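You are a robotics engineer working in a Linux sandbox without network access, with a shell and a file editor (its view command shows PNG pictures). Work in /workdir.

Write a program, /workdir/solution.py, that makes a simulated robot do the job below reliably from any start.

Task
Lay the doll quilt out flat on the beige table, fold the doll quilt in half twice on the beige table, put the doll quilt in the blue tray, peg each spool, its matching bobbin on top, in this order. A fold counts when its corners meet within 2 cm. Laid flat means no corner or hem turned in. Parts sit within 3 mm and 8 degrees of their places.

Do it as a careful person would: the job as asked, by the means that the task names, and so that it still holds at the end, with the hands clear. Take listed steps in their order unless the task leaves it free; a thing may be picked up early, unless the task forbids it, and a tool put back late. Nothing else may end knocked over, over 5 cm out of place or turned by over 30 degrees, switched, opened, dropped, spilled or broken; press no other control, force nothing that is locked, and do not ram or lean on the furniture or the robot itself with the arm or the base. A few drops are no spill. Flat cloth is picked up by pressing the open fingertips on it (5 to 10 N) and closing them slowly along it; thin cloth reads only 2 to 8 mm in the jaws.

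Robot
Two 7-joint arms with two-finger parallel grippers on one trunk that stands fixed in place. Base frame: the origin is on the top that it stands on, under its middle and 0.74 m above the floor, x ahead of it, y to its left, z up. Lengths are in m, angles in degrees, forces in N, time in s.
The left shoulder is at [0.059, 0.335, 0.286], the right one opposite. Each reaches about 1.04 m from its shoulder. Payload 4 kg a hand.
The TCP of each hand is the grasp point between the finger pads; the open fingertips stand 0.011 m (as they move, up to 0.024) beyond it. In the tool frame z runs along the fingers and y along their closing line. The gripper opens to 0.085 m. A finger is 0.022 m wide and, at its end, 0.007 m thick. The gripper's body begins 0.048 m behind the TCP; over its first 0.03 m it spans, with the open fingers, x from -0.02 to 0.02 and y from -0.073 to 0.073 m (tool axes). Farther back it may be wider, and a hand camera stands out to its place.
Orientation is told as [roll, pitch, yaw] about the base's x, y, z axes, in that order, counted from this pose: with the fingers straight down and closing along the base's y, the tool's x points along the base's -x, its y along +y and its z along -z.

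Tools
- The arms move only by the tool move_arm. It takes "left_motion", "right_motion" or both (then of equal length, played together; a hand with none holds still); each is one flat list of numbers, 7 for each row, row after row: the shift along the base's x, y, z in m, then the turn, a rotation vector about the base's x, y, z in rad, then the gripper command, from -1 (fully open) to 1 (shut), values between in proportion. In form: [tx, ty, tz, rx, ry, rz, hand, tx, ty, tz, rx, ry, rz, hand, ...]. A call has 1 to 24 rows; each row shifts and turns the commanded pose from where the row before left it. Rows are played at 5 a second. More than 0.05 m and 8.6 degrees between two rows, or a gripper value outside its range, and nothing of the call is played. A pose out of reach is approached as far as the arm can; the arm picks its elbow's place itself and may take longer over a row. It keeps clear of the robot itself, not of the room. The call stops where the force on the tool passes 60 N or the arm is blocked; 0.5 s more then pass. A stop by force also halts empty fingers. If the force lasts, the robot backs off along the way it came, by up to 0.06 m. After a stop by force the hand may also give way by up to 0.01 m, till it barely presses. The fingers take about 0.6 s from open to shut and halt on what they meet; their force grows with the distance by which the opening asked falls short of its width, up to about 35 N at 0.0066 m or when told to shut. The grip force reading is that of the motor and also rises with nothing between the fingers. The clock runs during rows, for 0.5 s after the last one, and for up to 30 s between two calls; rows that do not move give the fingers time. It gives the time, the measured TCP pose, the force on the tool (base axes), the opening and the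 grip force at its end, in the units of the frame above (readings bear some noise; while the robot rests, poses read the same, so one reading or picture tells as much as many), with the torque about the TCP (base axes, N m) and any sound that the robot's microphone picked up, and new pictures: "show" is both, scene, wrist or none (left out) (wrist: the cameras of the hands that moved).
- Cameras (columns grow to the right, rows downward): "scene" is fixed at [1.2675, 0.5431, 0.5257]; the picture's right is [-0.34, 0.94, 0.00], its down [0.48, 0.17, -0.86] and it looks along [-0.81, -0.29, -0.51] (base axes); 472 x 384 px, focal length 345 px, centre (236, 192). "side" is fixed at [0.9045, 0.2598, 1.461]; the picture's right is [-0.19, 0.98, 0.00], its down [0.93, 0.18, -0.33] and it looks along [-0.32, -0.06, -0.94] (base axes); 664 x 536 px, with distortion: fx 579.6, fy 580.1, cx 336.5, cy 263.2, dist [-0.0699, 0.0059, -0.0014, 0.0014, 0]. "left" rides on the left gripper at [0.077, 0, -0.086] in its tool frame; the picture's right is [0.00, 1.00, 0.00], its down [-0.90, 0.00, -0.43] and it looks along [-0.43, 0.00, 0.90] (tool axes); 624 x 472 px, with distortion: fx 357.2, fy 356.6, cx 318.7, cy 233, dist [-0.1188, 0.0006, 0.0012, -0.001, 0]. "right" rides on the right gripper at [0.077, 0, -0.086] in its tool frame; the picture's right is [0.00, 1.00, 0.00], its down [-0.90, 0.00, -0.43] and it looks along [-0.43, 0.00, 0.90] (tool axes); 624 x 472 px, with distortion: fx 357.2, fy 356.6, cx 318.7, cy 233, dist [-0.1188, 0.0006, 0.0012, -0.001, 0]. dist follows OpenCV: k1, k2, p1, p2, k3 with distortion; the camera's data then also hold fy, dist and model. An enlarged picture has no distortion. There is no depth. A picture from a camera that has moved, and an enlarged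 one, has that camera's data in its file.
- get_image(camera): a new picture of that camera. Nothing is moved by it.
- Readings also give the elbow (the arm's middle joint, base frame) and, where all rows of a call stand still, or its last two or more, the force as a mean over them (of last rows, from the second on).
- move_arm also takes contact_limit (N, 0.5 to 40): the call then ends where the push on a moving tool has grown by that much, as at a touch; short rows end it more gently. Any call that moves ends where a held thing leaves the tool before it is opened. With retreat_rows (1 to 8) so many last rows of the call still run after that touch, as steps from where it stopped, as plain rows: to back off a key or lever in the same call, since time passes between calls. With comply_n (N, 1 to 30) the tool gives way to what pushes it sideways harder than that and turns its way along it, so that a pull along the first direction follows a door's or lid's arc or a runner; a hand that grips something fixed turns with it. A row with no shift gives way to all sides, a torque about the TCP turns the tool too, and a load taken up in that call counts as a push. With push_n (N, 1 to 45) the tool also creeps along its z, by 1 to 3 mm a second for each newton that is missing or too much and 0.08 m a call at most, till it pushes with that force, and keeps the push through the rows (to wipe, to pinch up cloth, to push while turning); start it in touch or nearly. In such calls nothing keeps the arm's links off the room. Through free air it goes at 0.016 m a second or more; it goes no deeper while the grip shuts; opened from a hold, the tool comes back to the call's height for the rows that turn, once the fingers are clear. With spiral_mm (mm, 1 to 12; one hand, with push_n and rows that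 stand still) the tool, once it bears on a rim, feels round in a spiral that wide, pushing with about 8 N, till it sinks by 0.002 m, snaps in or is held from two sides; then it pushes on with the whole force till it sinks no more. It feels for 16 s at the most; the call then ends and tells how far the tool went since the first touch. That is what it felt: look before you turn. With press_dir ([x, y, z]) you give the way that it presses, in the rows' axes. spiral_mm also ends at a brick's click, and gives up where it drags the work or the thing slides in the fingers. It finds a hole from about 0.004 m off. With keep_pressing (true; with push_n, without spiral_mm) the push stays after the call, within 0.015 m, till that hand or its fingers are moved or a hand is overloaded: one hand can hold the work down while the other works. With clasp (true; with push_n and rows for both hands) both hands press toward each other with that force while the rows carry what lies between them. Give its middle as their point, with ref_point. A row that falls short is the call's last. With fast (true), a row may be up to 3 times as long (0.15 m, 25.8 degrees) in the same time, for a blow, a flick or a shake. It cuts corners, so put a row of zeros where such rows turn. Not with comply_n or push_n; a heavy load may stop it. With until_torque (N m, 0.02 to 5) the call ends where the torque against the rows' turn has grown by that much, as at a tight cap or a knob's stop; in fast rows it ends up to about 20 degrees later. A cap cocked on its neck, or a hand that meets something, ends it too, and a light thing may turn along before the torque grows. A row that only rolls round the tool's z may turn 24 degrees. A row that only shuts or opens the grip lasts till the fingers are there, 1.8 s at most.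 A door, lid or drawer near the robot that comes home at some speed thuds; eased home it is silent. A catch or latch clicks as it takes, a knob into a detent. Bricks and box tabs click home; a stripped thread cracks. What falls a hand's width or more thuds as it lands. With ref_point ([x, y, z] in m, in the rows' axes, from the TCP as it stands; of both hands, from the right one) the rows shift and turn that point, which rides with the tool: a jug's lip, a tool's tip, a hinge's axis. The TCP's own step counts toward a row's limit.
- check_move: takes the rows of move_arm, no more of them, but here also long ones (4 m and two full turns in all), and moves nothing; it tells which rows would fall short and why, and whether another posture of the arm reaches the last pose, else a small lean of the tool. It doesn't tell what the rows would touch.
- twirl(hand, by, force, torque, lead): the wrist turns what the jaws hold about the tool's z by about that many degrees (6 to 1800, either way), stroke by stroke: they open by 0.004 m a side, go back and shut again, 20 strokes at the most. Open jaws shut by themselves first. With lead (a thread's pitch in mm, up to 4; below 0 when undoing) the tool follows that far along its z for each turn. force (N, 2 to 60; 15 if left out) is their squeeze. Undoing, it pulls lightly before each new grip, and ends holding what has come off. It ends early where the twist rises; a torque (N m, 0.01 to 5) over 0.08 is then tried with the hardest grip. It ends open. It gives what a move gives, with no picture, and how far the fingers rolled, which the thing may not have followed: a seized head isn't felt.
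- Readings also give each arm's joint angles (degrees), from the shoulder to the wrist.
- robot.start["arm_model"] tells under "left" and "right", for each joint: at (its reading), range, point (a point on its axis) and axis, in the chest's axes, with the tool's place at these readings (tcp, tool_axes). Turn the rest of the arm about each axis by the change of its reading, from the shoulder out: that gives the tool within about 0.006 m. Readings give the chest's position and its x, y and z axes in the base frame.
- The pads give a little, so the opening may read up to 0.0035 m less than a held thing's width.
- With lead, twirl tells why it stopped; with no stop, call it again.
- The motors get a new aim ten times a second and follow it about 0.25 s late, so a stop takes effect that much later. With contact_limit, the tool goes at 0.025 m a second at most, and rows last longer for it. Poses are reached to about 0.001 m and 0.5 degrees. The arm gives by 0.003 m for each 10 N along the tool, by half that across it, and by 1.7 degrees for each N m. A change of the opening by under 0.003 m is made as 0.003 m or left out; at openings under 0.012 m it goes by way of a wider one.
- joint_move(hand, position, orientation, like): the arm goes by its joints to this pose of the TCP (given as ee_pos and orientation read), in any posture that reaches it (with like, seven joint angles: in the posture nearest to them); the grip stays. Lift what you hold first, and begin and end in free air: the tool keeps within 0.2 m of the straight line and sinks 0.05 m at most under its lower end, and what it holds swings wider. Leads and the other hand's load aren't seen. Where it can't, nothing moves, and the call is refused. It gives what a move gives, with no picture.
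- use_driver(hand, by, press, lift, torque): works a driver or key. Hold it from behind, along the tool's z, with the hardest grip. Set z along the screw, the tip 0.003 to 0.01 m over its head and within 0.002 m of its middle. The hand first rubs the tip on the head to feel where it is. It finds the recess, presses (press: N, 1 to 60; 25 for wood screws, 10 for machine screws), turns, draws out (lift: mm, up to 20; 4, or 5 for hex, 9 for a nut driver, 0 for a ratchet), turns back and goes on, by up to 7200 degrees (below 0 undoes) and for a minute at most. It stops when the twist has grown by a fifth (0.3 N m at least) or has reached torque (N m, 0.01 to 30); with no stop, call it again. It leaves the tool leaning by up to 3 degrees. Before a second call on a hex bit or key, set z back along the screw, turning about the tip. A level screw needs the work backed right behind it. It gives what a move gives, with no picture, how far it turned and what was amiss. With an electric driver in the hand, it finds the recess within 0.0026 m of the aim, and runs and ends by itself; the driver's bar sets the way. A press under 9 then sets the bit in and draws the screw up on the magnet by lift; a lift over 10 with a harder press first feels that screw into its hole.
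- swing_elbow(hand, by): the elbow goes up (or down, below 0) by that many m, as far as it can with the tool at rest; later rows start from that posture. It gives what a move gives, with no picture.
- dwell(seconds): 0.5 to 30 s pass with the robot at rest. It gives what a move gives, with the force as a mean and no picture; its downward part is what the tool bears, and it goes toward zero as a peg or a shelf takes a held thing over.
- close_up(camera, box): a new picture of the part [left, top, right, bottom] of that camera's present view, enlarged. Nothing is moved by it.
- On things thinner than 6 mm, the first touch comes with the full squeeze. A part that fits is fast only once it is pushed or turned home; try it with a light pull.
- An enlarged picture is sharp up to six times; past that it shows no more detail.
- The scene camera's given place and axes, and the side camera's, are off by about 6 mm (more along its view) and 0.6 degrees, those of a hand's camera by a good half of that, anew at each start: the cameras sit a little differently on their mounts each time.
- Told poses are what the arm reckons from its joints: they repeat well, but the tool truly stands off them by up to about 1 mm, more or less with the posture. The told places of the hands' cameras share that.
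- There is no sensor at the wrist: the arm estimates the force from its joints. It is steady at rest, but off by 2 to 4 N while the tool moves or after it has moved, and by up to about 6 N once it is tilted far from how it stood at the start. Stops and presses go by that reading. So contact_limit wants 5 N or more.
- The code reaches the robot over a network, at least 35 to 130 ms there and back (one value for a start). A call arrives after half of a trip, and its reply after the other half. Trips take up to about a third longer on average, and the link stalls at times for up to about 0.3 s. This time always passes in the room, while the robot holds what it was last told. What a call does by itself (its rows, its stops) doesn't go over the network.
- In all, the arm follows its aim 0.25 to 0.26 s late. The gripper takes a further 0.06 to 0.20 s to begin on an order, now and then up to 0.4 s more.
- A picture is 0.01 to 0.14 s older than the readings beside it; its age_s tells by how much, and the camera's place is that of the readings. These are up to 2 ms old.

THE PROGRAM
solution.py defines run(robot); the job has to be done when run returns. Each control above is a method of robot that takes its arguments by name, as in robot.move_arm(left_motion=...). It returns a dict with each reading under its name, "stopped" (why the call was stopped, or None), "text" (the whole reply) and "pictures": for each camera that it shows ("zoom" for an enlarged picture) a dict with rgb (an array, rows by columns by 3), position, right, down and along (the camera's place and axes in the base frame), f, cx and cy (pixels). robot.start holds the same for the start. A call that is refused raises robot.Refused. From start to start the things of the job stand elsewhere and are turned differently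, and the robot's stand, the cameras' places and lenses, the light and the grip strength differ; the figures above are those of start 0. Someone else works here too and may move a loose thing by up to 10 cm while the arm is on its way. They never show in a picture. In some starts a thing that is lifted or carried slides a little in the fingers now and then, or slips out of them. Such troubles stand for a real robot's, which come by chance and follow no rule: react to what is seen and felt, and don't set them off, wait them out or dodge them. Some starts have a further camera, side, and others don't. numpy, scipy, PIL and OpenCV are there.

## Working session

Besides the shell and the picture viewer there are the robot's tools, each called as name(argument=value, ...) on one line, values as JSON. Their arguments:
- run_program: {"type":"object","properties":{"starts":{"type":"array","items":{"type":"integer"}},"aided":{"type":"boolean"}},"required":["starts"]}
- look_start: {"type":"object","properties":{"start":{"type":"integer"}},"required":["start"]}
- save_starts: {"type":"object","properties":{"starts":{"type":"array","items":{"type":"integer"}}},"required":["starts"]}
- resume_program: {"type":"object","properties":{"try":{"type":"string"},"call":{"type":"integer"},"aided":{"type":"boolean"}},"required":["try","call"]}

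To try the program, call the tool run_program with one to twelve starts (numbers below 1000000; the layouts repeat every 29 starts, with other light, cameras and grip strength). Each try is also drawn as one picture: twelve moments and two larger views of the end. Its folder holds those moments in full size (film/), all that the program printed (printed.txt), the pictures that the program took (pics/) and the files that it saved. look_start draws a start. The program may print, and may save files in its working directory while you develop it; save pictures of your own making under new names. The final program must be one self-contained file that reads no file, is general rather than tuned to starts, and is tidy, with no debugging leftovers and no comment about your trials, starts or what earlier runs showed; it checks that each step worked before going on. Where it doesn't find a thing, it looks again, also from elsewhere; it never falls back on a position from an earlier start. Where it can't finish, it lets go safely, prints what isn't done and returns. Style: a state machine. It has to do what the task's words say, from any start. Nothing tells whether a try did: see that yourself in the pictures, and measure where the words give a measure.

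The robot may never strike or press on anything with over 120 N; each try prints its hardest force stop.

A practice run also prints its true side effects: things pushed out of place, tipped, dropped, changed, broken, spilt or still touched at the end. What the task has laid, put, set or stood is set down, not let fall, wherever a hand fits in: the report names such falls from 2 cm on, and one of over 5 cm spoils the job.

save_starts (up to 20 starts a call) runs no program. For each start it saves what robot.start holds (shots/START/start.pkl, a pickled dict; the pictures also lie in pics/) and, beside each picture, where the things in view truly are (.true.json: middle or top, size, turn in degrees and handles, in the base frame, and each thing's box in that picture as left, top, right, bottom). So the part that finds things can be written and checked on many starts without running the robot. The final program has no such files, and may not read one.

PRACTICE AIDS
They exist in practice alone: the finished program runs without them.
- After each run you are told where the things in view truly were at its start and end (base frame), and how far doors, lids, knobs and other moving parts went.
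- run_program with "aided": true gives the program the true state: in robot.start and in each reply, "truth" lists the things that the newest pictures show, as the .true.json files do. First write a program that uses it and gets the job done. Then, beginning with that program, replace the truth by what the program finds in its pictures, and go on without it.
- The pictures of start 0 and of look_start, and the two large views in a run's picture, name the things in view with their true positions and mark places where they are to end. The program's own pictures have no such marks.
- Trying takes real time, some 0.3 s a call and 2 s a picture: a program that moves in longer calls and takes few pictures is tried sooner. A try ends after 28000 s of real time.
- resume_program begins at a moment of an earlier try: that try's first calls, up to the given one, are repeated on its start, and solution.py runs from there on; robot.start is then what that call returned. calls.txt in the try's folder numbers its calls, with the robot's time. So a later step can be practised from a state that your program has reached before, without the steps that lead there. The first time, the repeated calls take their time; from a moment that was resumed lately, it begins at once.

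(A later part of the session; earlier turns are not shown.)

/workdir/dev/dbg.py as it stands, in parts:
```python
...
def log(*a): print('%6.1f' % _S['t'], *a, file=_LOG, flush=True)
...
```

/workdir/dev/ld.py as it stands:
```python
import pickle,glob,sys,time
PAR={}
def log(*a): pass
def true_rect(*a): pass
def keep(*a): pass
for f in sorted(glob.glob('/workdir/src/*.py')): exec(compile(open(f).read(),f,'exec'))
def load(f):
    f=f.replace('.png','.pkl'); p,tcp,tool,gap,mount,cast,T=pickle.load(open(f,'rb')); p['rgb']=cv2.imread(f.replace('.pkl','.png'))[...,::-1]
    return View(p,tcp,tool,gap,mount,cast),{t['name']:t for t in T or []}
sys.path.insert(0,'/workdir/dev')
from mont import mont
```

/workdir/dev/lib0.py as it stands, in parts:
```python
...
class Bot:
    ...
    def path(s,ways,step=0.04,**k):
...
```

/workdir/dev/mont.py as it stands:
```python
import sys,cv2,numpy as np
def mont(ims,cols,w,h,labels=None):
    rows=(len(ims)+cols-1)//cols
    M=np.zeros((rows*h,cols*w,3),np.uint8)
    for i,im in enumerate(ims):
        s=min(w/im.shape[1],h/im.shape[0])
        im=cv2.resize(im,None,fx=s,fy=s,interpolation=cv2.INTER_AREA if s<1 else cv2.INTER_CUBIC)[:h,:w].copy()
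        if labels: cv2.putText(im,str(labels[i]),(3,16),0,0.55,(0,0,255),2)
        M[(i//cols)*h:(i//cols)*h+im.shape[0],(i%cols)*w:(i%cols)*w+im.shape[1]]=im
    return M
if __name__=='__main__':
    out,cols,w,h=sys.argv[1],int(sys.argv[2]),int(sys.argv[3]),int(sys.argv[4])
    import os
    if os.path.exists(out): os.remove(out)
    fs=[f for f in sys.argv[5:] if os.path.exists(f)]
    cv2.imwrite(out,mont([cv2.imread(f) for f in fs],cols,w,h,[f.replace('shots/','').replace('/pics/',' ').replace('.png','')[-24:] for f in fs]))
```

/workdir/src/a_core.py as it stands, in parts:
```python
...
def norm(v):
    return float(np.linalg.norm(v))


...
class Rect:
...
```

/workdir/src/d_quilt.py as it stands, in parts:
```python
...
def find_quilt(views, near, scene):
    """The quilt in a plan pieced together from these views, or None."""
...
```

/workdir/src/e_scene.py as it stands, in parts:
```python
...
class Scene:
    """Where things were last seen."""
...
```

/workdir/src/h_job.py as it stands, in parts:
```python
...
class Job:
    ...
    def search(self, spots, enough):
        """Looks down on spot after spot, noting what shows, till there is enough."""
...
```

View /tmp/m.png

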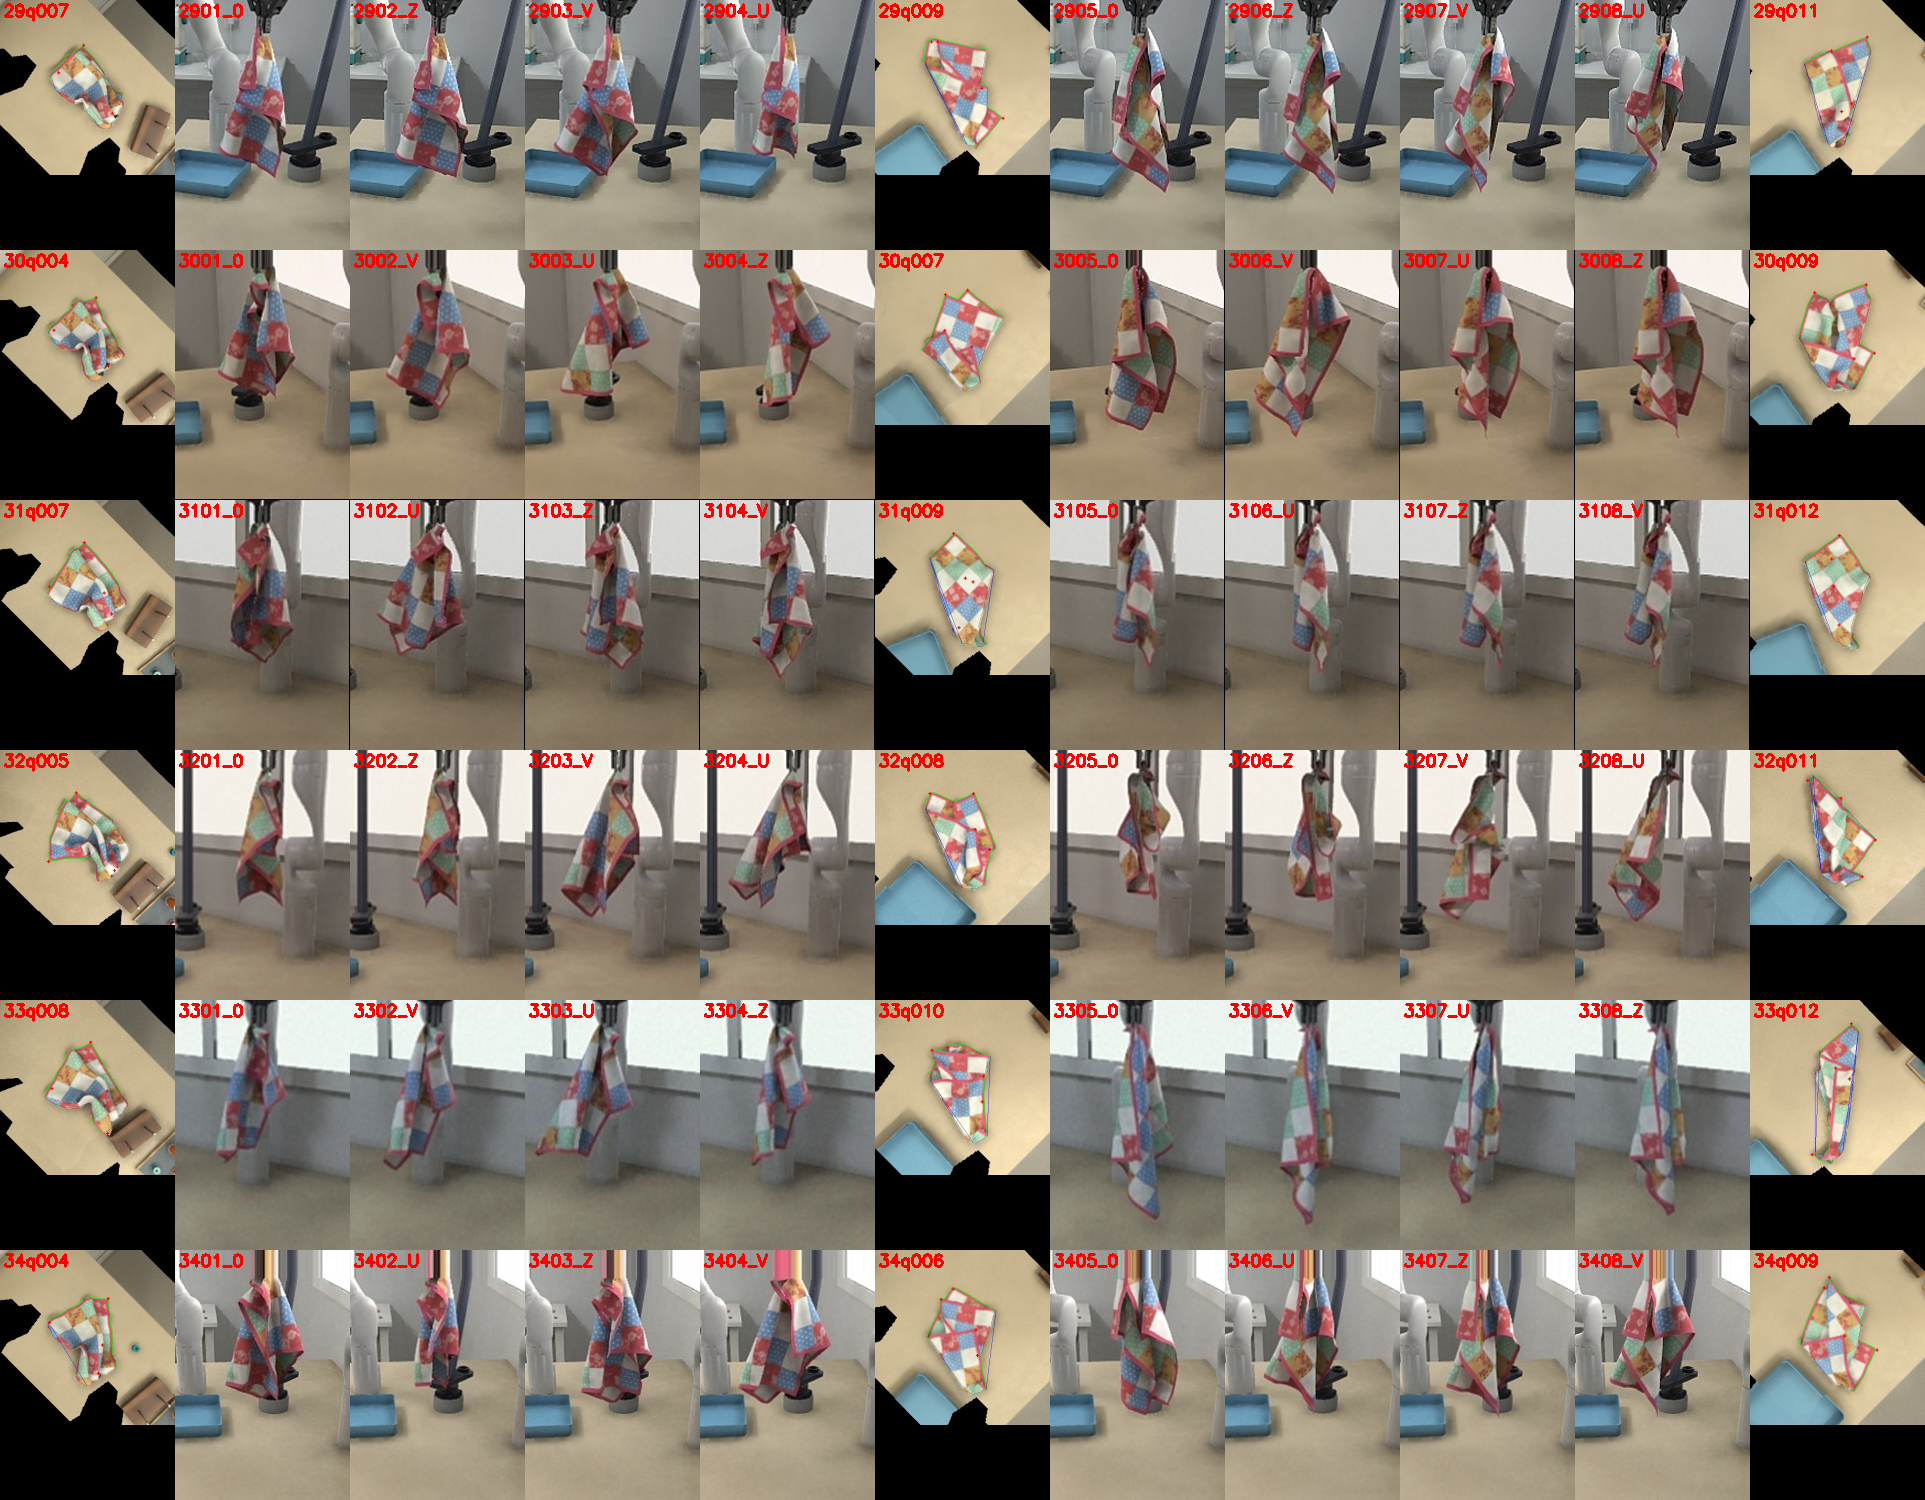

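```bash
cd /workdir && grep -E "==|SPREAD|DRAPE|ELBOW|MISHAP|straighten|released|stretch" runs/070_start34/log.txt | sed 's/Q \[.*//' | cut -c1-230 | sed -n 1,45p; echo; grep -E "==|SPREAD|DRAPE|SHORT|MISHAP|straighten|released|stretch|carried|closed" runs/070_start35/log.txt | cut -c1-420 | tail -24
```

```text
   0.0 == SURVEY  real 0 calls 0 j3 [29.9, -36.4] elbow v 0.113
  13.0 == CLEAR  real 25 calls 6 j3 [-21.7, -36.4] elbow v 0.206
  13.0 == FLATTEN  real 25 calls 6 j3 [-21.7, -36.4] elbow v 0.206
  18.9 DRAPE 0 0.793 0.028
  40.8    released gaps [0.05, 0.0852] Fz [0.3, -0.2] 
  40.8 == FLATTEN  real 144 calls 17 j3 [-9.2, -36.4] elbow v -0.070
  49.6 SPREAD 0.261 0.0 [(np.float64(0.377), np.float64(-0.096), np.float64(-0.7861567366611197)), (np.float64(0.293), np.float64(-0.291), np.float64(0.7861567366611197))]
  63.6 MISHAP stopped in row 12 (left hand): the held thing left the tool; the commanded pose is now the measured one
  72.2    released gaps [0.0399, 0.0405] Fz [0.7, -0.9] 
  72.2 == FLATTEN  real 265 calls 31 j3 [19.4, -5.4] elbow v -0.054
  77.0 DRAPE 1 0.338 -0.158
 104.1    released gaps [0.05, 0.0852] Fz [0.9, -1.3] 
 104.1 == FLATTEN  real 410 calls 44 j3 [19.6, 13.8] elbow v -0.071
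 116.3 DRAPE 1 0.327 -0.203
 144.4    released gaps [0.05, 0.0852] Fz [1.2, -0.7] 
 144.4 == FLATTEN  real 526 calls 59 j3 [-20.7, 33.4] elbow v -0.074
 152.7 SPREAD 0.244 0.7 [(np.float64(0.428), np.float64(-0.191), np.float64(-2.4005330216232004)), (np.float64(0.276), np.float64(-0.314), np.float64(2.4005330216232004))]
 169.4 stretch 0.196 0.249
 180.4    released gaps [0.05, 0.05] Fz [1.2, -1.8] 
 180.4 == FLATTEN  real 665 calls 76 j3 [4.0, 13.9] elbow v -0.069
 185.1 SPREAD 0.311 0.4 [(np.float64(0.569), np.float64(-0.344), np.float64(0.0)), (np.float64(0.306), np.float64(-0.338), np.float64(0.0))]
 200.4 stretch 0.271 0.308
 212.1    released gaps [0.05, 0.0496] Fz [0.3, -1.1] 
 212.1 == FLATTEN  real 822 calls 93 j3 [7.5, 7.7] elbow v -0.073
 219.7 SPREAD 0.278 1.0 [(np.float64(0.538), np.float64(-0.318), np.float64(0.0)), (np.float64(0.397), np.float64(-0.138), np.float64(0.0))]
 239.1 stretch 0.228 0.239
 246.8    ELBOW v 0.236 [0.4229, 0.3835, 0.0268] [-50.7, 61.4, -69.0, 120.3, 72.9, 59.0, -104.2]
 248.0    ELBOW v 0.236 [0.423, 0.3834, 0.0267] [-50.6, 61.4, -68.9, 120.3, 72.8, 59.0, -104.1]
 249.9    ELBOW v 0.281 [0.4505, 0.4111, 0.2015] [-59.5, 49.4, -87.0, 103.1, 50.6, 79.2, -83.3]
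 249.9    released gaps [0.05, 0.05] Fz [1.3, -0.2] 
 249.9 == FLATTEN  real 979 calls 112 j3 [-87.0, -1.2] elbow v 0.281
 250.9    ELBOW v 0.286 [0.4516, 0.4223, 0.2053] [-60.5, 49.4, -87.0, 101.9, 50.6, 80.2, -81.1]
 250.9 MISHAP stopped in row 2 (left hand): the arm was blocked (upper arm on something outside); the commanded pose is now the measured one
 250.9 == FLATTEN  real 980 calls 113 j3 [-87.0, -1.2] elbow v 0.286
 251.8    ELBOW v 0.286 [0.4552, 0.4245, 0.2091] [-60.5, 49.4, -87.1, 101.0, 50.4, 80.6, -79.3]
 251.8 MISHAP stopped in row 2 (left hand): the arm was blocked (upper arm on something outside); the commanded pose is now the measured one
 251.8 == FLATTEN  real 981 calls 114 j3 [-87.1, -1.2] elbow v 0.286
 252.7    ELBOW v 0.286 [0.4578, 0.4279, 0.2126] [-60.5, 49.3, -87.0, 100.0, 50.3, 81.3, -77.3]
 252.7 MISHAP stopped in row 2 (left hand): the arm was blocked (upper arm on something outside); the commanded pose is now the measured one
 252.7 == FLATTEN  real 983 calls 115 j3 [-87.0, -1.2] elbow v 0.286
 253.6    ELBOW v 0.286 [0.4607, 0.4296, 0.2168] [-60.5, 49.2, -87.1, 99.0, 50.0, 81.7, -75.5]
 253.6 MISHAP stopped in row 2 (left hand): the arm was blocked (upper arm on something outside); the commanded pose is now the measured one
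 253.6 == FLATTEN  real 984 calls 116 j3 [-87.1, -1.2] elbow v 0.286
 254.5    ELBOW v 0.286 [0.4632, 0.4304, 0.2191] [-60.5, 49.1, -87.0, 98.4, 49.8, 81.9, -74.0]
 254.5 MISHAP stopped in row 2 (left hand): the arm was blocked (upper arm on something outside); the commanded pose is now the measured one

 489.7    closed gaps [0.0068, 0.0048] Fz [6.5, 8.1] Q [(337, -365, 1), (421, -162, 18), (441, -48, 1), (380, -155, 24)] open 0.25 top 0.041 pair 216 all 334
 495.4    carried gaps [0.0028, 0.0028] Fz [0.0, -1.6] Q [(279, -388, 346), (452, -351, 213), (598, -346, 350), (461, -358, 295)] open 0.15 top 0.405 pair 200 all 321
 497.2 stretch 0.215 0.248
 502.2    carried gaps [0.0028, 0.0028] Fz [0.2, 1.1] Q [(266, -100, 1), (450, -173, 5), (605, -78, 1), (451, -115, 11)] open 0.24 top 0.047 pair 186 all 339
 507.7    released gaps [0.05, 0.0504] Fz [-1.7, -0.6] Q [(231, -81, 24), (448, -169, 4), (602, -28, 1), (449, -97, 11)] open 0.37 top 0.034 pair 219 all 376
 507.7 == FLATTEN  real 1607 calls 275 j3 [33.1, -4.3] elbow v 0.081
 513.7 SPREAD 0.249 0.83 [(np.float64(0.44), np.float64(-0.124), np.float64(-1.7504055738745423)), (np.float64(0.259), np.float64(-0.033), np.float64(1.7504055738745423))]
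 523.1    closed gaps [0.0036, 0.0048] Fz [9.5, 11.0] Q [(259, -30, 6), (455, -131, 1), (602, -35, 1), (450, -91, 1)] open 0.32 top 0.035 pair 201 all 343
 527.7    carried gaps [0.0032, 0.0024] Fz [-1.3, -0.7] Q [(272, -48, 348), (513, -40, 353), (585, -45, 201), (475, -18, 340)] open 0.19 top 0.389 pair 206 all 346
 530.1 stretch 0.2 0.251
 535.1    carried gaps [0.0032, 0.0024] Fz [0.6, 1.1] Q [(242, -311, 3), (535, -313, 12), (607, -165, 1), (466, -309, 9)] open 0.30 top 0.033 pair 224 all 393
 540.5    released gaps [0.0504, 0.0504] Fz [-2.6, 0.6] Q [(322, -288, 20), (591, -379, 3), (617, -366, 51), (572, -342, 44)] open 0.23 top 0.187 pair 256 all 306
 540.5 == FLATTEN  real 1731 calls 294 j3 [22.4, -14.6] elbow v -0.090
 549.1    SHORT right [0.2775 0.3323 0.3973] [  0.268   0.383   0.396 225.     23.688  23.688] [71.2, 36.3, -19.5, 49.5, 33.1, 71.4, -43.3] time_s: 549.1
 549.1 MISHAP the right hand falls short
 549.1 == FLATTEN  real 1755 calls 298 j3 [28.0, -19.5] elbow v 0.095
 555.1    SHORT right [0.2788 0.3384 0.3977] [  0.271   0.383   0.396 225.     23.688  23.688] [71.6, 37.3, -19.3, 47.6, 33.3, 72.0, -43.4] time_s: 555.1
 555.1 MISHAP the right hand falls short
 555.1 == FLATTEN  real 1771 calls 301 j3 [28.0, -19.3] elbow v 0.095
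 561.2    SHORT right [0.2773 0.3259 0.3972] [  0.266   0.382   0.396 225.     23.688  23.688] [70.6, 35.4, -19.9, 51.2, 33.2, 70.9, -44.0] time_s: 561.2
 561.2 MISHAP the right hand falls short
 561.2 == FLATTEN  real 1789 calls 304 j3 [28.0, -19.9] elbow v 0.095
 567.1    SHORT right [0.2785 0.335  0.3961] [  0.269   0.383   0.396 225.     23.688  23.688] [71.5, 37.2, -19.6, 48.0, 33.6, 72.4, -43.4] time_s: 567.1
 567.1 MISHAP the right hand falls short
```

```bash
cd /workdir && grep -h "== " runs/070_*/log.txt | grep -o "j3 \[.*\]" | python3 -c "
import sys,numpy as np
a=np.array([eval(l[3:]) for l in sys.stdin]); print(len(a)); print(np.histogram(a[:,0],np.arange(-100,101,20))); print(np.histogram(a[:,1],np.arange(-100,101,20)))"; grep -h straighten runs/070_*/log.txt | cut -c1-200 | head -30; tail -12 runs/070_start35/calls.txt | cut -c1-200; ls runs/070_start35/film | head -20
```

```text
319
(array([ 15,   0,   0,  30,  60, 149,  59,   4,   2,   0]), array([-100,  -80,  -60,  -40,  -20,    0,   20,   40,   60,   80,  100]))
(array([  1,   3,   4,  39, 151,  70,  44,   4,   3,   0]), array([-100,  -80,  -60,  -40,  -20,    0,   20,   40,   60,   80,  100]))
   2.8 straighten right [-42.0, 38.7, -71.0, 91.0, 37.2, 77.5, 146.4] [-17.4, 23.1, -23.8, 91.6, 9.7, 67.5, 171.7] [ 0.0001  0.0003 -0.0002]
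   2.8 straighten right [41.7, 31.9, 67.1, 94.0, -30.2, 74.6, -149.3] [14.9, 21.5, 21.9, 93.0, -8.2, 67.3, -171.1] [0.0001 0.0001 0.0001]
  25.1 straighten left [35.8, 1.7, 50.2, 110.7, 15.4, 47.2, -39.2] [-8.5, 2.2, 4.0, 109.6, 17.7, 47.8, -42.0] [-0.0002  0.0002 -0.0002]
 530.1 straighten right [8.6, 10.9, -62.3, 88.8, 21.8, 63.6, -29.4] [47.0, 5.1, -15.0, 89.7, 9.6, 61.4, -19.6] [-0.0002  0.0003  0.0002]
   2.9 straighten right [-41.9, 38.5, -70.8, 91.0, 37.1, 77.4, 146.6] [-17.7, 23.1, -24.2, 91.7, 9.9, 67.5, 171.4] [-0.0001  0.0001 -0.0002]
 290.8 straighten right [23.7, 7.9, -42.3, 88.9, 15.7, 61.9, -24.1] [49.9, 5.4, -11.5, 89.8, 9.3, 60.7, -18.8] [-0.0003  0.0001 -0.0005]
   2.8 straighten right [41.7, 31.9, 67.2, 94.0, -30.3, 74.6, -149.3] [15.5, 21.3, 22.8, 93.2, -8.7, 67.1, -170.9] [-0.0003  0.0003  0.0003]
 213.4 straighten right [37.9, 21.9, 58.4, 100.3, -20.0, 68.9, 71.4] [9.2, 15.9, 17.7, 99.5, -5.4, 65.2, 55.6] [ 0.0003  0.     -0.0006]
 463.6 straighten right [12.2, 10.4, -57.8, 88.7, 21.0, 62.9, -28.5] [50.4, 5.2, -11.2, 89.8, 9.2, 60.7, -19.0] [-0.0008 -0.0003  0.0006]
 124.0 straighten right [31.2, 19.8, 47.7, 99.6, -15.2, 67.9, 65.8] [7.1, 16.2, 14.4, 98.9, -3.8, 65.7, 53.4] [ 0.0001 -0.0007 -0.0004]
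 523.3 straighten right [6.7, 14.1, -67.8, 87.9, 26.5, 65.4, -32.9] [49.2, 5.8, -12.5, 88.9, 9.2, 61.8, -18.8] [-0.0003 -0.0003  0.0004]
   2.5 straighten right [-37.2, 32.0, -57.7, 91.1, 28.1, 72.5, 154.8] [-14.4, 22.3, -19.4, 92.0, 8.1, 67.0, 173.2] [-0.0005  0.0002  0.0002]
   2.9 straighten right [41.7, 31.9, 67.1, 94.0, -30.3, 74.6, -149.3] [13.7, 21.4, 20.4, 92.7, -7.9, 67.4, -171.7] [0.0002 0.     0.0004]
 358.7 straighten right [103.4, 8.4, 51.7, 88.9, -3.1, 60.4, -7.6] [55.8, 7.0, -4.9, 87.7, 8.8, 60.6, -18.2] [-0.0006 -0.0001 -0.001 ]
 402.3 straighten right [14.2, 14.5, -59.0, 85.5, 25.2, 65.3, -31.2] [53.9, 7.8, -6.9, 86.5, 8.7, 62.1, -18.1] [0.0005 0.0002 0.0003]
   3.1 straighten right [-44.2, 46.4, -83.0, 90.9, 46.3, 84.3, 138.4] [-21.3, 24.0, -29.4, 91.4, 12.3, 68.0, 169.3] [ 0.     -0.0005  0.0001]
 198.3 straighten right [32.1, 20.2, 49.7, 99.5, -16.4, 68.2, 67.0] [5.9, 16.4, 13.6, 98.5, -3.9, 66.2, 53.5] [-0.0004  0.     -0.0004]
 309.1 straighten right [26.1, 18.1, 40.4, 99.9, -12.7, 66.6, 63.4] [2.0, 15.9, 8.5, 99.2, -2.6, 65.1, 52.7] [ 0.0001 -0.0003 -0.0005]
 339.6 straighten left [7.8, 27.3, 52.3, 91.3, -22.2, 72.4, 3.3] [-15.0, 21.8, 16.5, 90.6, -6.2, 68.5, -11.9] [-0.0004  0.     -0.0001]
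 377.7 straighten left [1.7, 24.8, 41.8, 91.4, -17.3, 70.4, -1.9] [-19.2, 21.6, 10.4, 90.6, -3.9, 68.1, -14.9] [-0.0003 -0.0002  0.0001]
 687.1 straighten right [12.3, 11.1, -57.9, 88.1, 21.2, 63.2, -28.8] [48.7, 5.7, -12.5, 89.3, 8.9, 60.7, -18.8] [-0.0001  0.0002 -0.0004]
   2.9 straighten right [-42.0, 38.7, -71.0, 91.0, 37.2, 77.5, 146.4] [-17.2, 23.0, -23.5, 91.8, 9.7, 67.5, 171.9] [0.0001 0.0003 0.0001]
 410.8 straighten right [100.7, 4.3, 44.2, 91.7, 2.6, 60.2, -13.0] [53.4, 4.8, -8.0, 90.3, 8.7, 60.6, -18.8] [ 0.0002  0.0011 -0.0008]
 450.4 straighten right [-6.2, -17.0, -42.6, 118.0, -17.0, 55.8, 15.0] [46.4, -11.7, -5.5, 118.9, 1.7, 53.2, -7.8] [ 0.     -0.0004  0.0001]
   2.5 straighten right [-37.2, 32.0, -57.7, 91.1, 28.1, 72.5, 154.8] [-14.6, 22.4, -19.4, 91.8, 7.7, 67.2, 173.6] [ 0.     -0.0003  0.0002]
  84.0 straighten right [28.5, 18.6, 44.1, 100.1, -14.2, 66.9, 64.7] [2.3, 15.9, 9.0, 98.9, -2.7, 65.7, 52.5] [-0.0006 -0.0006  0.0003]
 247.5 straighten left [2.7, 25.1, 43.3, 91.4, -17.8, 70.6, -1.0] [-19.2, 21.7, 10.8, 90.5, -4.3, 68.2, -14.0] [ 0.     -0.0001  0.    ]
 285.5 straighten right [101.8, 3.2, 44.7, 92.6, 3.3, 60.0, -13.5] [56.5, 3.6, -4.3, 91.3, 7.9, 60.4, -18.1] [-0.0001  0.0001 -0.0005]
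 428.6 straighten right [21.2, 7.4, -44.5, 89.2, 14.5, 62.2, -23.3] [46.6, 5.1, -15.2, 89.7, 9.1, 61.7, -18.8] [ 0.0001 -0.0001 -0.0001]
   2.5 straighten right [-37.3, 32.0, -57.8, 91.1, 28.1, 72.5, 154.8] [-14.3, 22.3, -19.2, 91.9, 7.9, 66.9, 173.6] [ 0.0005  0.0004 -0.0002]
297 545.8 s get_image
298 549.1 s move_arm
299 551.7 s move_arm
300 551.7 s get_image
301 555.1 s move_arm
302 557.8 s move_arm
303 557.8 s get_image
304 561.2 s move_arm
305 563.7 s move_arm
306 563.7 s get_image
307 567.1 s move_arm
308 572.4 s move_arm
00_0s.png
01_27s.png
02_54s.png
03_82s.png
04_112s.png
05_140s.png
06_187s.png
07_239s.png
08_299s.png
09_377s.png
10_472s.png
11_572s.png
```

```bash
cd /workdir && ls runs/070_start35/v*.png | tail -12; python3 dev/mont.py /tmp/m.png 4 470 360 $(ls runs/070_start35/v*.png | tail -11) runs/070_start35/film/11_572s.png
```

```text
runs/070_start35/v054_left.png
runs/070_start35/v055_right.png
runs/070_start35/v056_left.png
runs/070_start35/v057_right.png
runs/070_start35/v058_right.png
runs/070_start35/v059_right.png
runs/070_start35/v060_left.png
runs/070_start35/v061_right.png
runs/070_start35/v062_right.png
runs/070_start35/v063_right.png
runs/070_start35/v064_right.png
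runs/070_start35/v065_right.png
```

View /tmp/m.png

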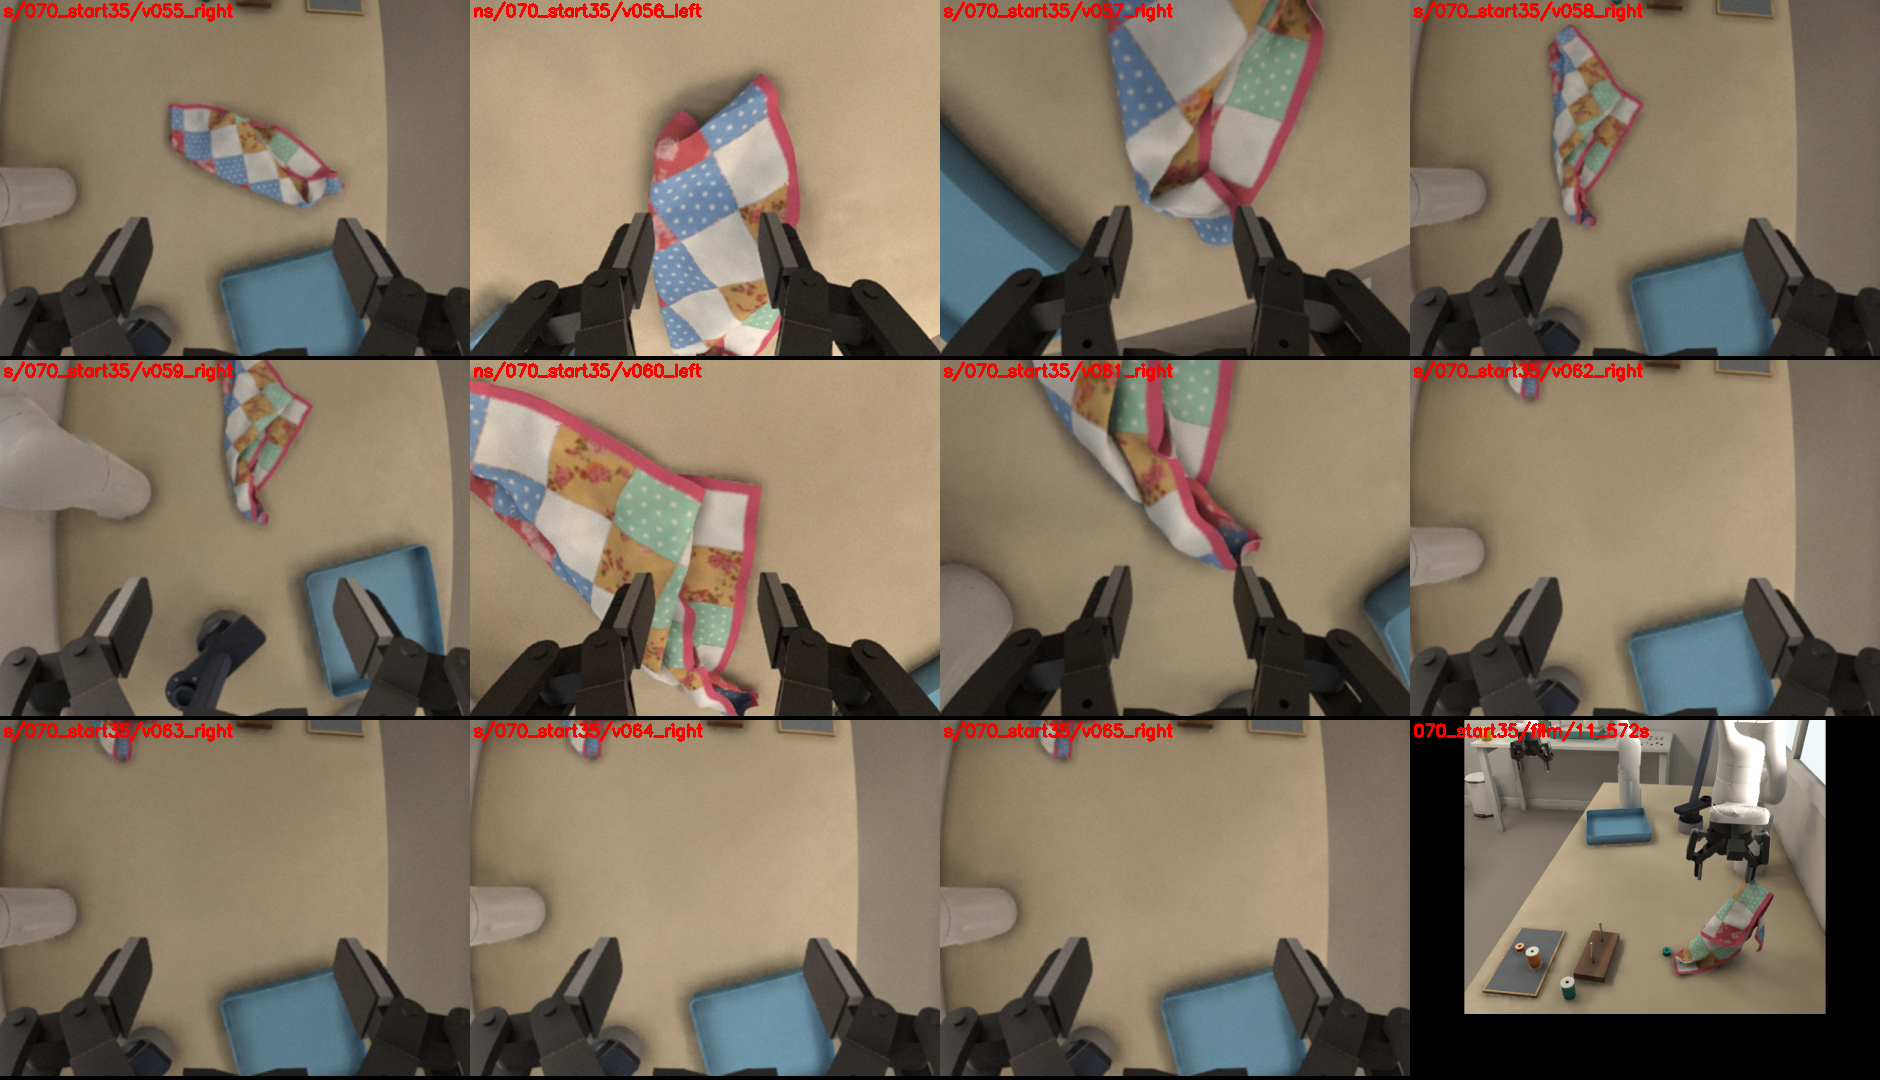

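```bash
cd /workdir && cat > dev/eg.py <<'E'
import sys,glob,re,cv2,numpy as np
sys.path.insert(0,'/workdir/dev'); from mont import mont
# eg.py least first count runs... : nearly flat states, axis-aligned (U right, V up)
least,first,count=float(sys.argv[1]),int(sys.argv[2]),int(sys.argv[3]); ims=[];lab=[]
for run in sys.argv[4:]:
  for d in sorted(glob.glob('/workdir/runs/%s'%(run if '_' in run else run+'_start*'))):
    mv=''
    for l in open(d+'/log.txt'):
        m=re.search(r'pic v(\d+)',l)
        if m: n=m.group(1)
        m=re.search(r'(SPREAD|SMOOTH|WIPE|DRAPE|IRON)',l)
        if m: mv=m.group(1)[:2]
        m=re.search(r'quilt area (\S+) flat (\S)',l)
        if m and float(m.group(1))>least:
            z=re.search(r'Q (\[.*\])',l); z=max(c[2] for c in eval(z.group(1))) if z else ''
            im=cv2.imread(d+'/q%s.jpg'%n); im=cv2.warpAffine(im,cv2.getRotationMatrix2D((260,260),-45,1),(520,520))[70:-70,70:-70]
            ims.append(im); lab.append('%s/%s %s %s%s z%s'%(d.split('start')[1],n,mv,m.group(1)[1:4],m.group(2),z))
print(len(ims)); cv2.imwrite('/tmp/m.png',mont(ims[first:first+count],6,320,320,lab[first:first+count]))
E
python3 dev/eg.py 0.865 0 30 070
```

```text
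23
```

View /tmp/m.png

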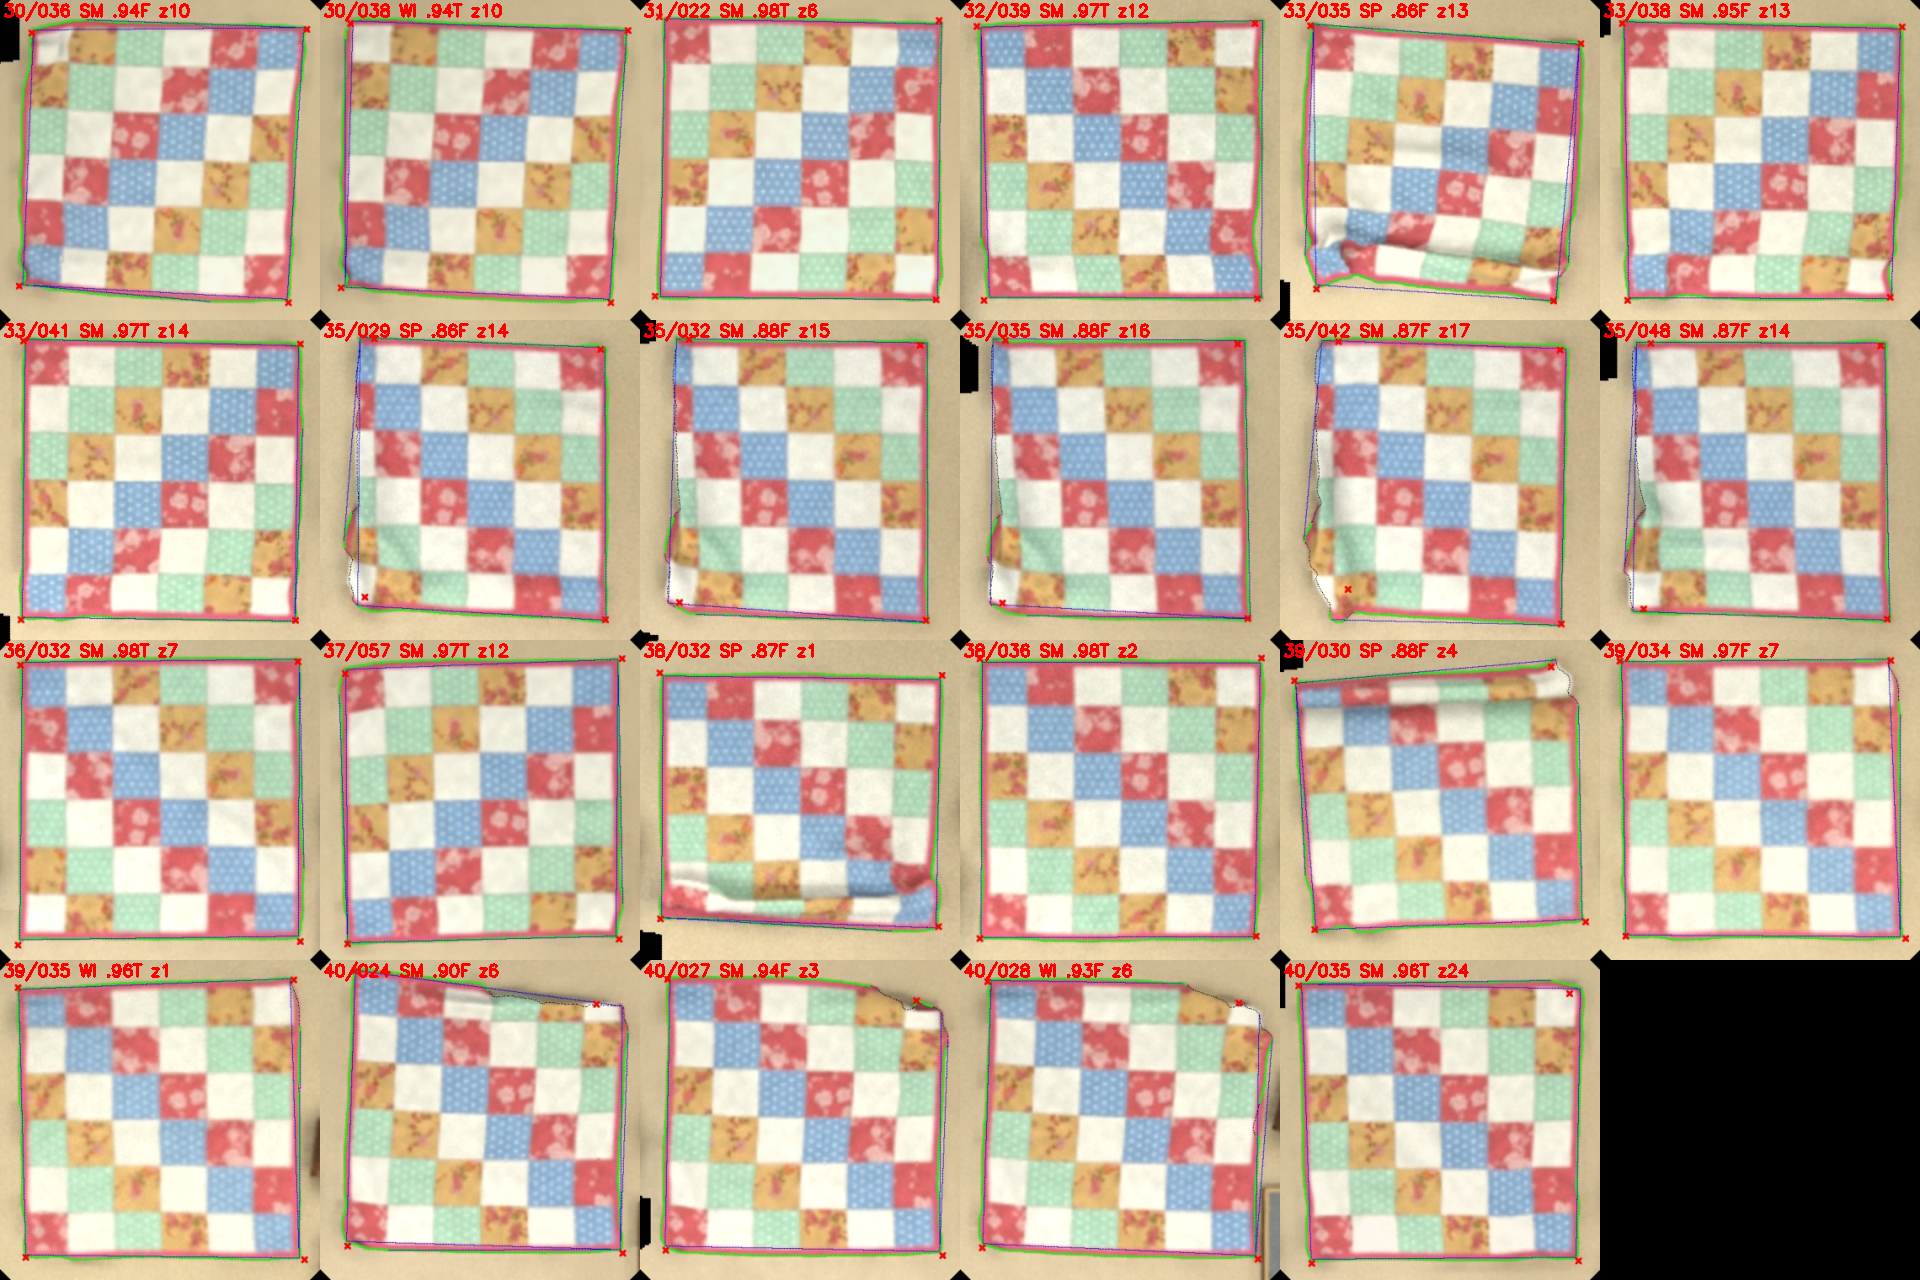

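```bash
cd /workdir && cat > dev/t_fl.py <<'E'
exec(open('/workdir/dev/ld.py').read())
import re,os
def states(runs,pred):
    for run in runs:
      for d in sorted(glob.glob('/workdir/runs/%s'%(run if '_' in run else run+'_start*'))):
        L=open(d+'/log.txt').read().split('\n'); pics=[]; st=None; calls=0
        for i,l in enumerate(L):
            m=re.search(r'== (\S+).*calls (\d+)',l)
            if m: st=m.group(1); calls=int(m.group(2)); pics=[]
            m=re.search(r'pic (v\S+)',l)
            if m: pics.append(m.group(1))
            m=re.search(r'quilt area (\S+)',l)
            if m and pred(st,float(m.group(1))):
                name,mounts,cast,rects,parts,pegged,area,grip=pickle.load(open(d+'/state_%03d.pkl'%calls,'rb'))
                sc=Scene()
                for k,v in rects.items(): setattr(sc,k,v and Rect(**v))
                views=[load(d+'/'+p+'.png') for p in (pics[1:] if st=='STOW' else pics)]; T=views[-1][1]; views=[v[0] for v in views]
                q=find_quilt(views,np.array(T['doll quilt']['centre'][:2]),sc)
                nxt=[re.search(r'pair (\d+)',x) for x in L[i+1:] if 'quilt area' in x][:1]
                yield d.split('/')[-1]+'/'+pics[-1][1:4],st,q,T['doll quilt'],(nxt[0] and int(nxt[0].group(1)) if nxt else None),sc,area
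if __name__=='__main__':
  for name,st,q,T,nxt,sc,area in states(sys.argv[1:],lambda st,a: a>0.92):
    lab,n=ndimage.label(~q.is_hem); run=np.bincount(lab)[1:].max()*2 if n else 0
    C=q.corners; sides=np.linalg.norm(C-np.roll(C,1,0),axis=1)
    dev=[cv2.pointPolygonTest((C*1000).astype(np.float32),tuple(map(float,p*1000)),True) for p in q.outline]
    print(name,'%.3f'%q.share,'F' if q.flat else '-','run %3d'%run,'sides',(sides*1000).round().astype(int),'gaps',(q.corner_gaps*1000).round().astype(int),'wave %.0f %.0f'%(min(dev),max(dev)),'z',[int(c[2]*1000) for c in T['own_corners']],'next',nxt if q.flat else '')
E
python3 dev/t_fl.py 053 070
```

```text
053_start0/032 0.922 - run  40 sides [313 315 327 333] gaps [ 0 11  1 24] wave -10 17 z [13, 13, 1, 4] next 
053_start0/034 0.921 - run  38 sides [313 314 328 332] gaps [ 0 10  1 24] wave -10 17 z [13, 13, 1, 3] next 
053_start0/038 0.961 - run  24 sides [328 326 330 330] gaps [ 0  9  2 19] wave -3 14 z [11, 13, 1, 1] next 
053_start0/039 0.970 - run  34 sides [330 327 331 335] gaps [ 0 10  3 22] wave -3 16 z [11, 13, 1, 1] next 
053_start0/048 0.978 - run  16 sides [332 335 330 327] gaps [15  0  6  2] wave -5 11 z [1, 1, 4, 20] next 
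053_start0/049 0.982 F run   0 sides [331 335 331 326] gaps [3 0 6 2] wave -4 5 z [1, 1, 4, 20] next 12
053_start1/039 0.973 - run  18 sides [328 330 333 325] gaps [ 5  3 13  3] wave -5 10 z [10, 20, 7, 21] next 
053_start1/041 0.978 F run   4 sides [328 330 333 327] gaps [7 3 4 2] wave -6 5 z [10, 18, 7, 20] next 26
053_start13/020 0.952 - run   0 sides [326 315 324 330] gaps [0 0 2 1] wave -7 3 z [3, 1, 6, 12] next 
053_start13/023 0.965 F run   0 sides [329 324 329 327] gaps [0 0 2 1] wave -4 3 z [4, 1, 1, 13] next 9
053_start18/015 0.978 F run   0 sides [331 332 332 329] gaps [3 3 2 0] wave -3 3 z [3, 9, 2, 1] next 10
053_start18/051 0.944 - run  16 sides [323 329 321 319] gaps [0 0 4 4] wave -5 3 z [1, 10, 5, 6] next 
053_start18/054 0.960 F run   0 sides [328 325 328 326] gaps [0 2 3 3] wave -5 3 z [1, 9, 2, 6] next 13
053_start23/018 0.967 F run  18 sides [334 325 330 325] gaps [2 2 3 2] wave -4 5 z [2, 1, 6, 1] next 4
053_start3/033 1.005 F run   0 sides [335 335 335 335] gaps [2 2 4 2] wave -3 3 z [1, 1, 7, 1] next 6
053_start4/023 0.973 F run  16 sides [328 327 331 332] gaps [2 0 2 2] wave -4 2 z [4, 1, 7, 1] next 5
053_start5/023 0.967 F run   0 sides [322 328 331 333] gaps [1 3 3 2] wave -5 2 z [1, 5, 5, 1] next 6
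053_start5/059 0.988 F run   0 sides [332 333 330 334] gaps [0 2 0 1] wave -2 2 z [7, 8, 3, 8] next 11
053_start6/031 0.972 F run   0 sides [330 323 332 334] gaps [4 4 3 4] wave -5 4 z [6, 1, 1, 1] next 7
053_start7/023 0.971 F run  68 sides [331 331 330 324] gaps [1 3 0 1] wave -4 4 z [4, 1, 8, 1] next 7
053_start7/050 0.964 F run   0 sides [326 322 332 332] gaps [0 1 3 4] wave -4 3 z [1, 12, 1, 3] next 4
053_start9/040 0.965 F run   0 sides [331 329 324 333] gaps [5 3 1 8] wave -4 6 z [1, 2, 1, 1] next 7
053_start9/064 0.960 - run  24 sides [332 331 326 319] gaps [3 4 6 3] wave -5 5 z [3, 5, 2, 8] next 
053_start9/068 0.960 - run  22 sides [332 333 326 318] gaps [3 5 6 3] wave -6 5 z [3, 5, 2, 7] next 
053_start9/075 0.970 - run  20 sides [332 333 323 321] gaps [0 3 6 0] wave -7 6 z [8, 5, 3, 7] next 
070_start30/036 0.939 - run   0 sides [329 324 321 321] gaps [ 0 14  6  6] wave -7 10 z [10, 9, 2, 2] next 
070_start30/038 0.949 F run   0 sides [327 330 325 322] gaps [1 8 6 7] wave -4 7 z [10, 10, 2, 2] next 54
070_start31/022 0.981 F run   0 sides [329 327 333 334] gaps [0 2 2 3] wave -3 3 z [6, 1, 1, 1] next 4
070_start32/039 0.971 F run   0 sides [331 332 327 322] gaps [0 4 5 1] wave -7 4 z [8, 12, 6, 1] next 18
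070_start33/038 0.957 - run  14 sides [325 333 327 319] gaps [5 1 3 4] wave -5 8 z [1, 10, 1, 13] next 
070_start33/041 0.974 F run   0 sides [330 330 331 326] gaps [5 2 0 0] wave -3 3 z [1, 9, 1, 14] next 10
070_start36/032 0.989 F run   0 sides [333 328 331 336] gaps [0 2 0 6] wave -3 4 z [1, 1, 7, 3] next 5
070_start37/057 0.973 F run   0 sides [328 329 333 329] gaps [ 0 10  3  6] wave -2 7 z [3, 4, 2, 12] next 10
070_start38/036 0.985 F run   0 sides [332 334 331 330] gaps [4 3 2 7] wave -3 5 z [1, 1, 1, 2] next 5
070_start39/034 0.970 - run  46 sides [332 329 329 330] gaps [11  0  6  3] wave -2 10 z [1, 1, 7, 1] next 
070_start39/035 0.965 F run  58 sides [332 333 323 328] gaps [9 2 6 3] wave -2 7 z [1, 1, 1, 1] next 22
070_start40/027 0.941 - run  64 sides [304 330 328 328] gaps [15  3  9  5] wave -12 15 z [1, 3, 2, 1] next 
070_start40/028 0.934 - run 134 sides [305 333 324 325] gaps [18  4  8  3] wave -14 12 z [1, 6, 1, 1] next 
070_start40/035 0.968 F run   0 sides [329 335 328 322] gaps [9 3 4 2] wave -3 7 z [2, 24, 3, 6] next 25
```

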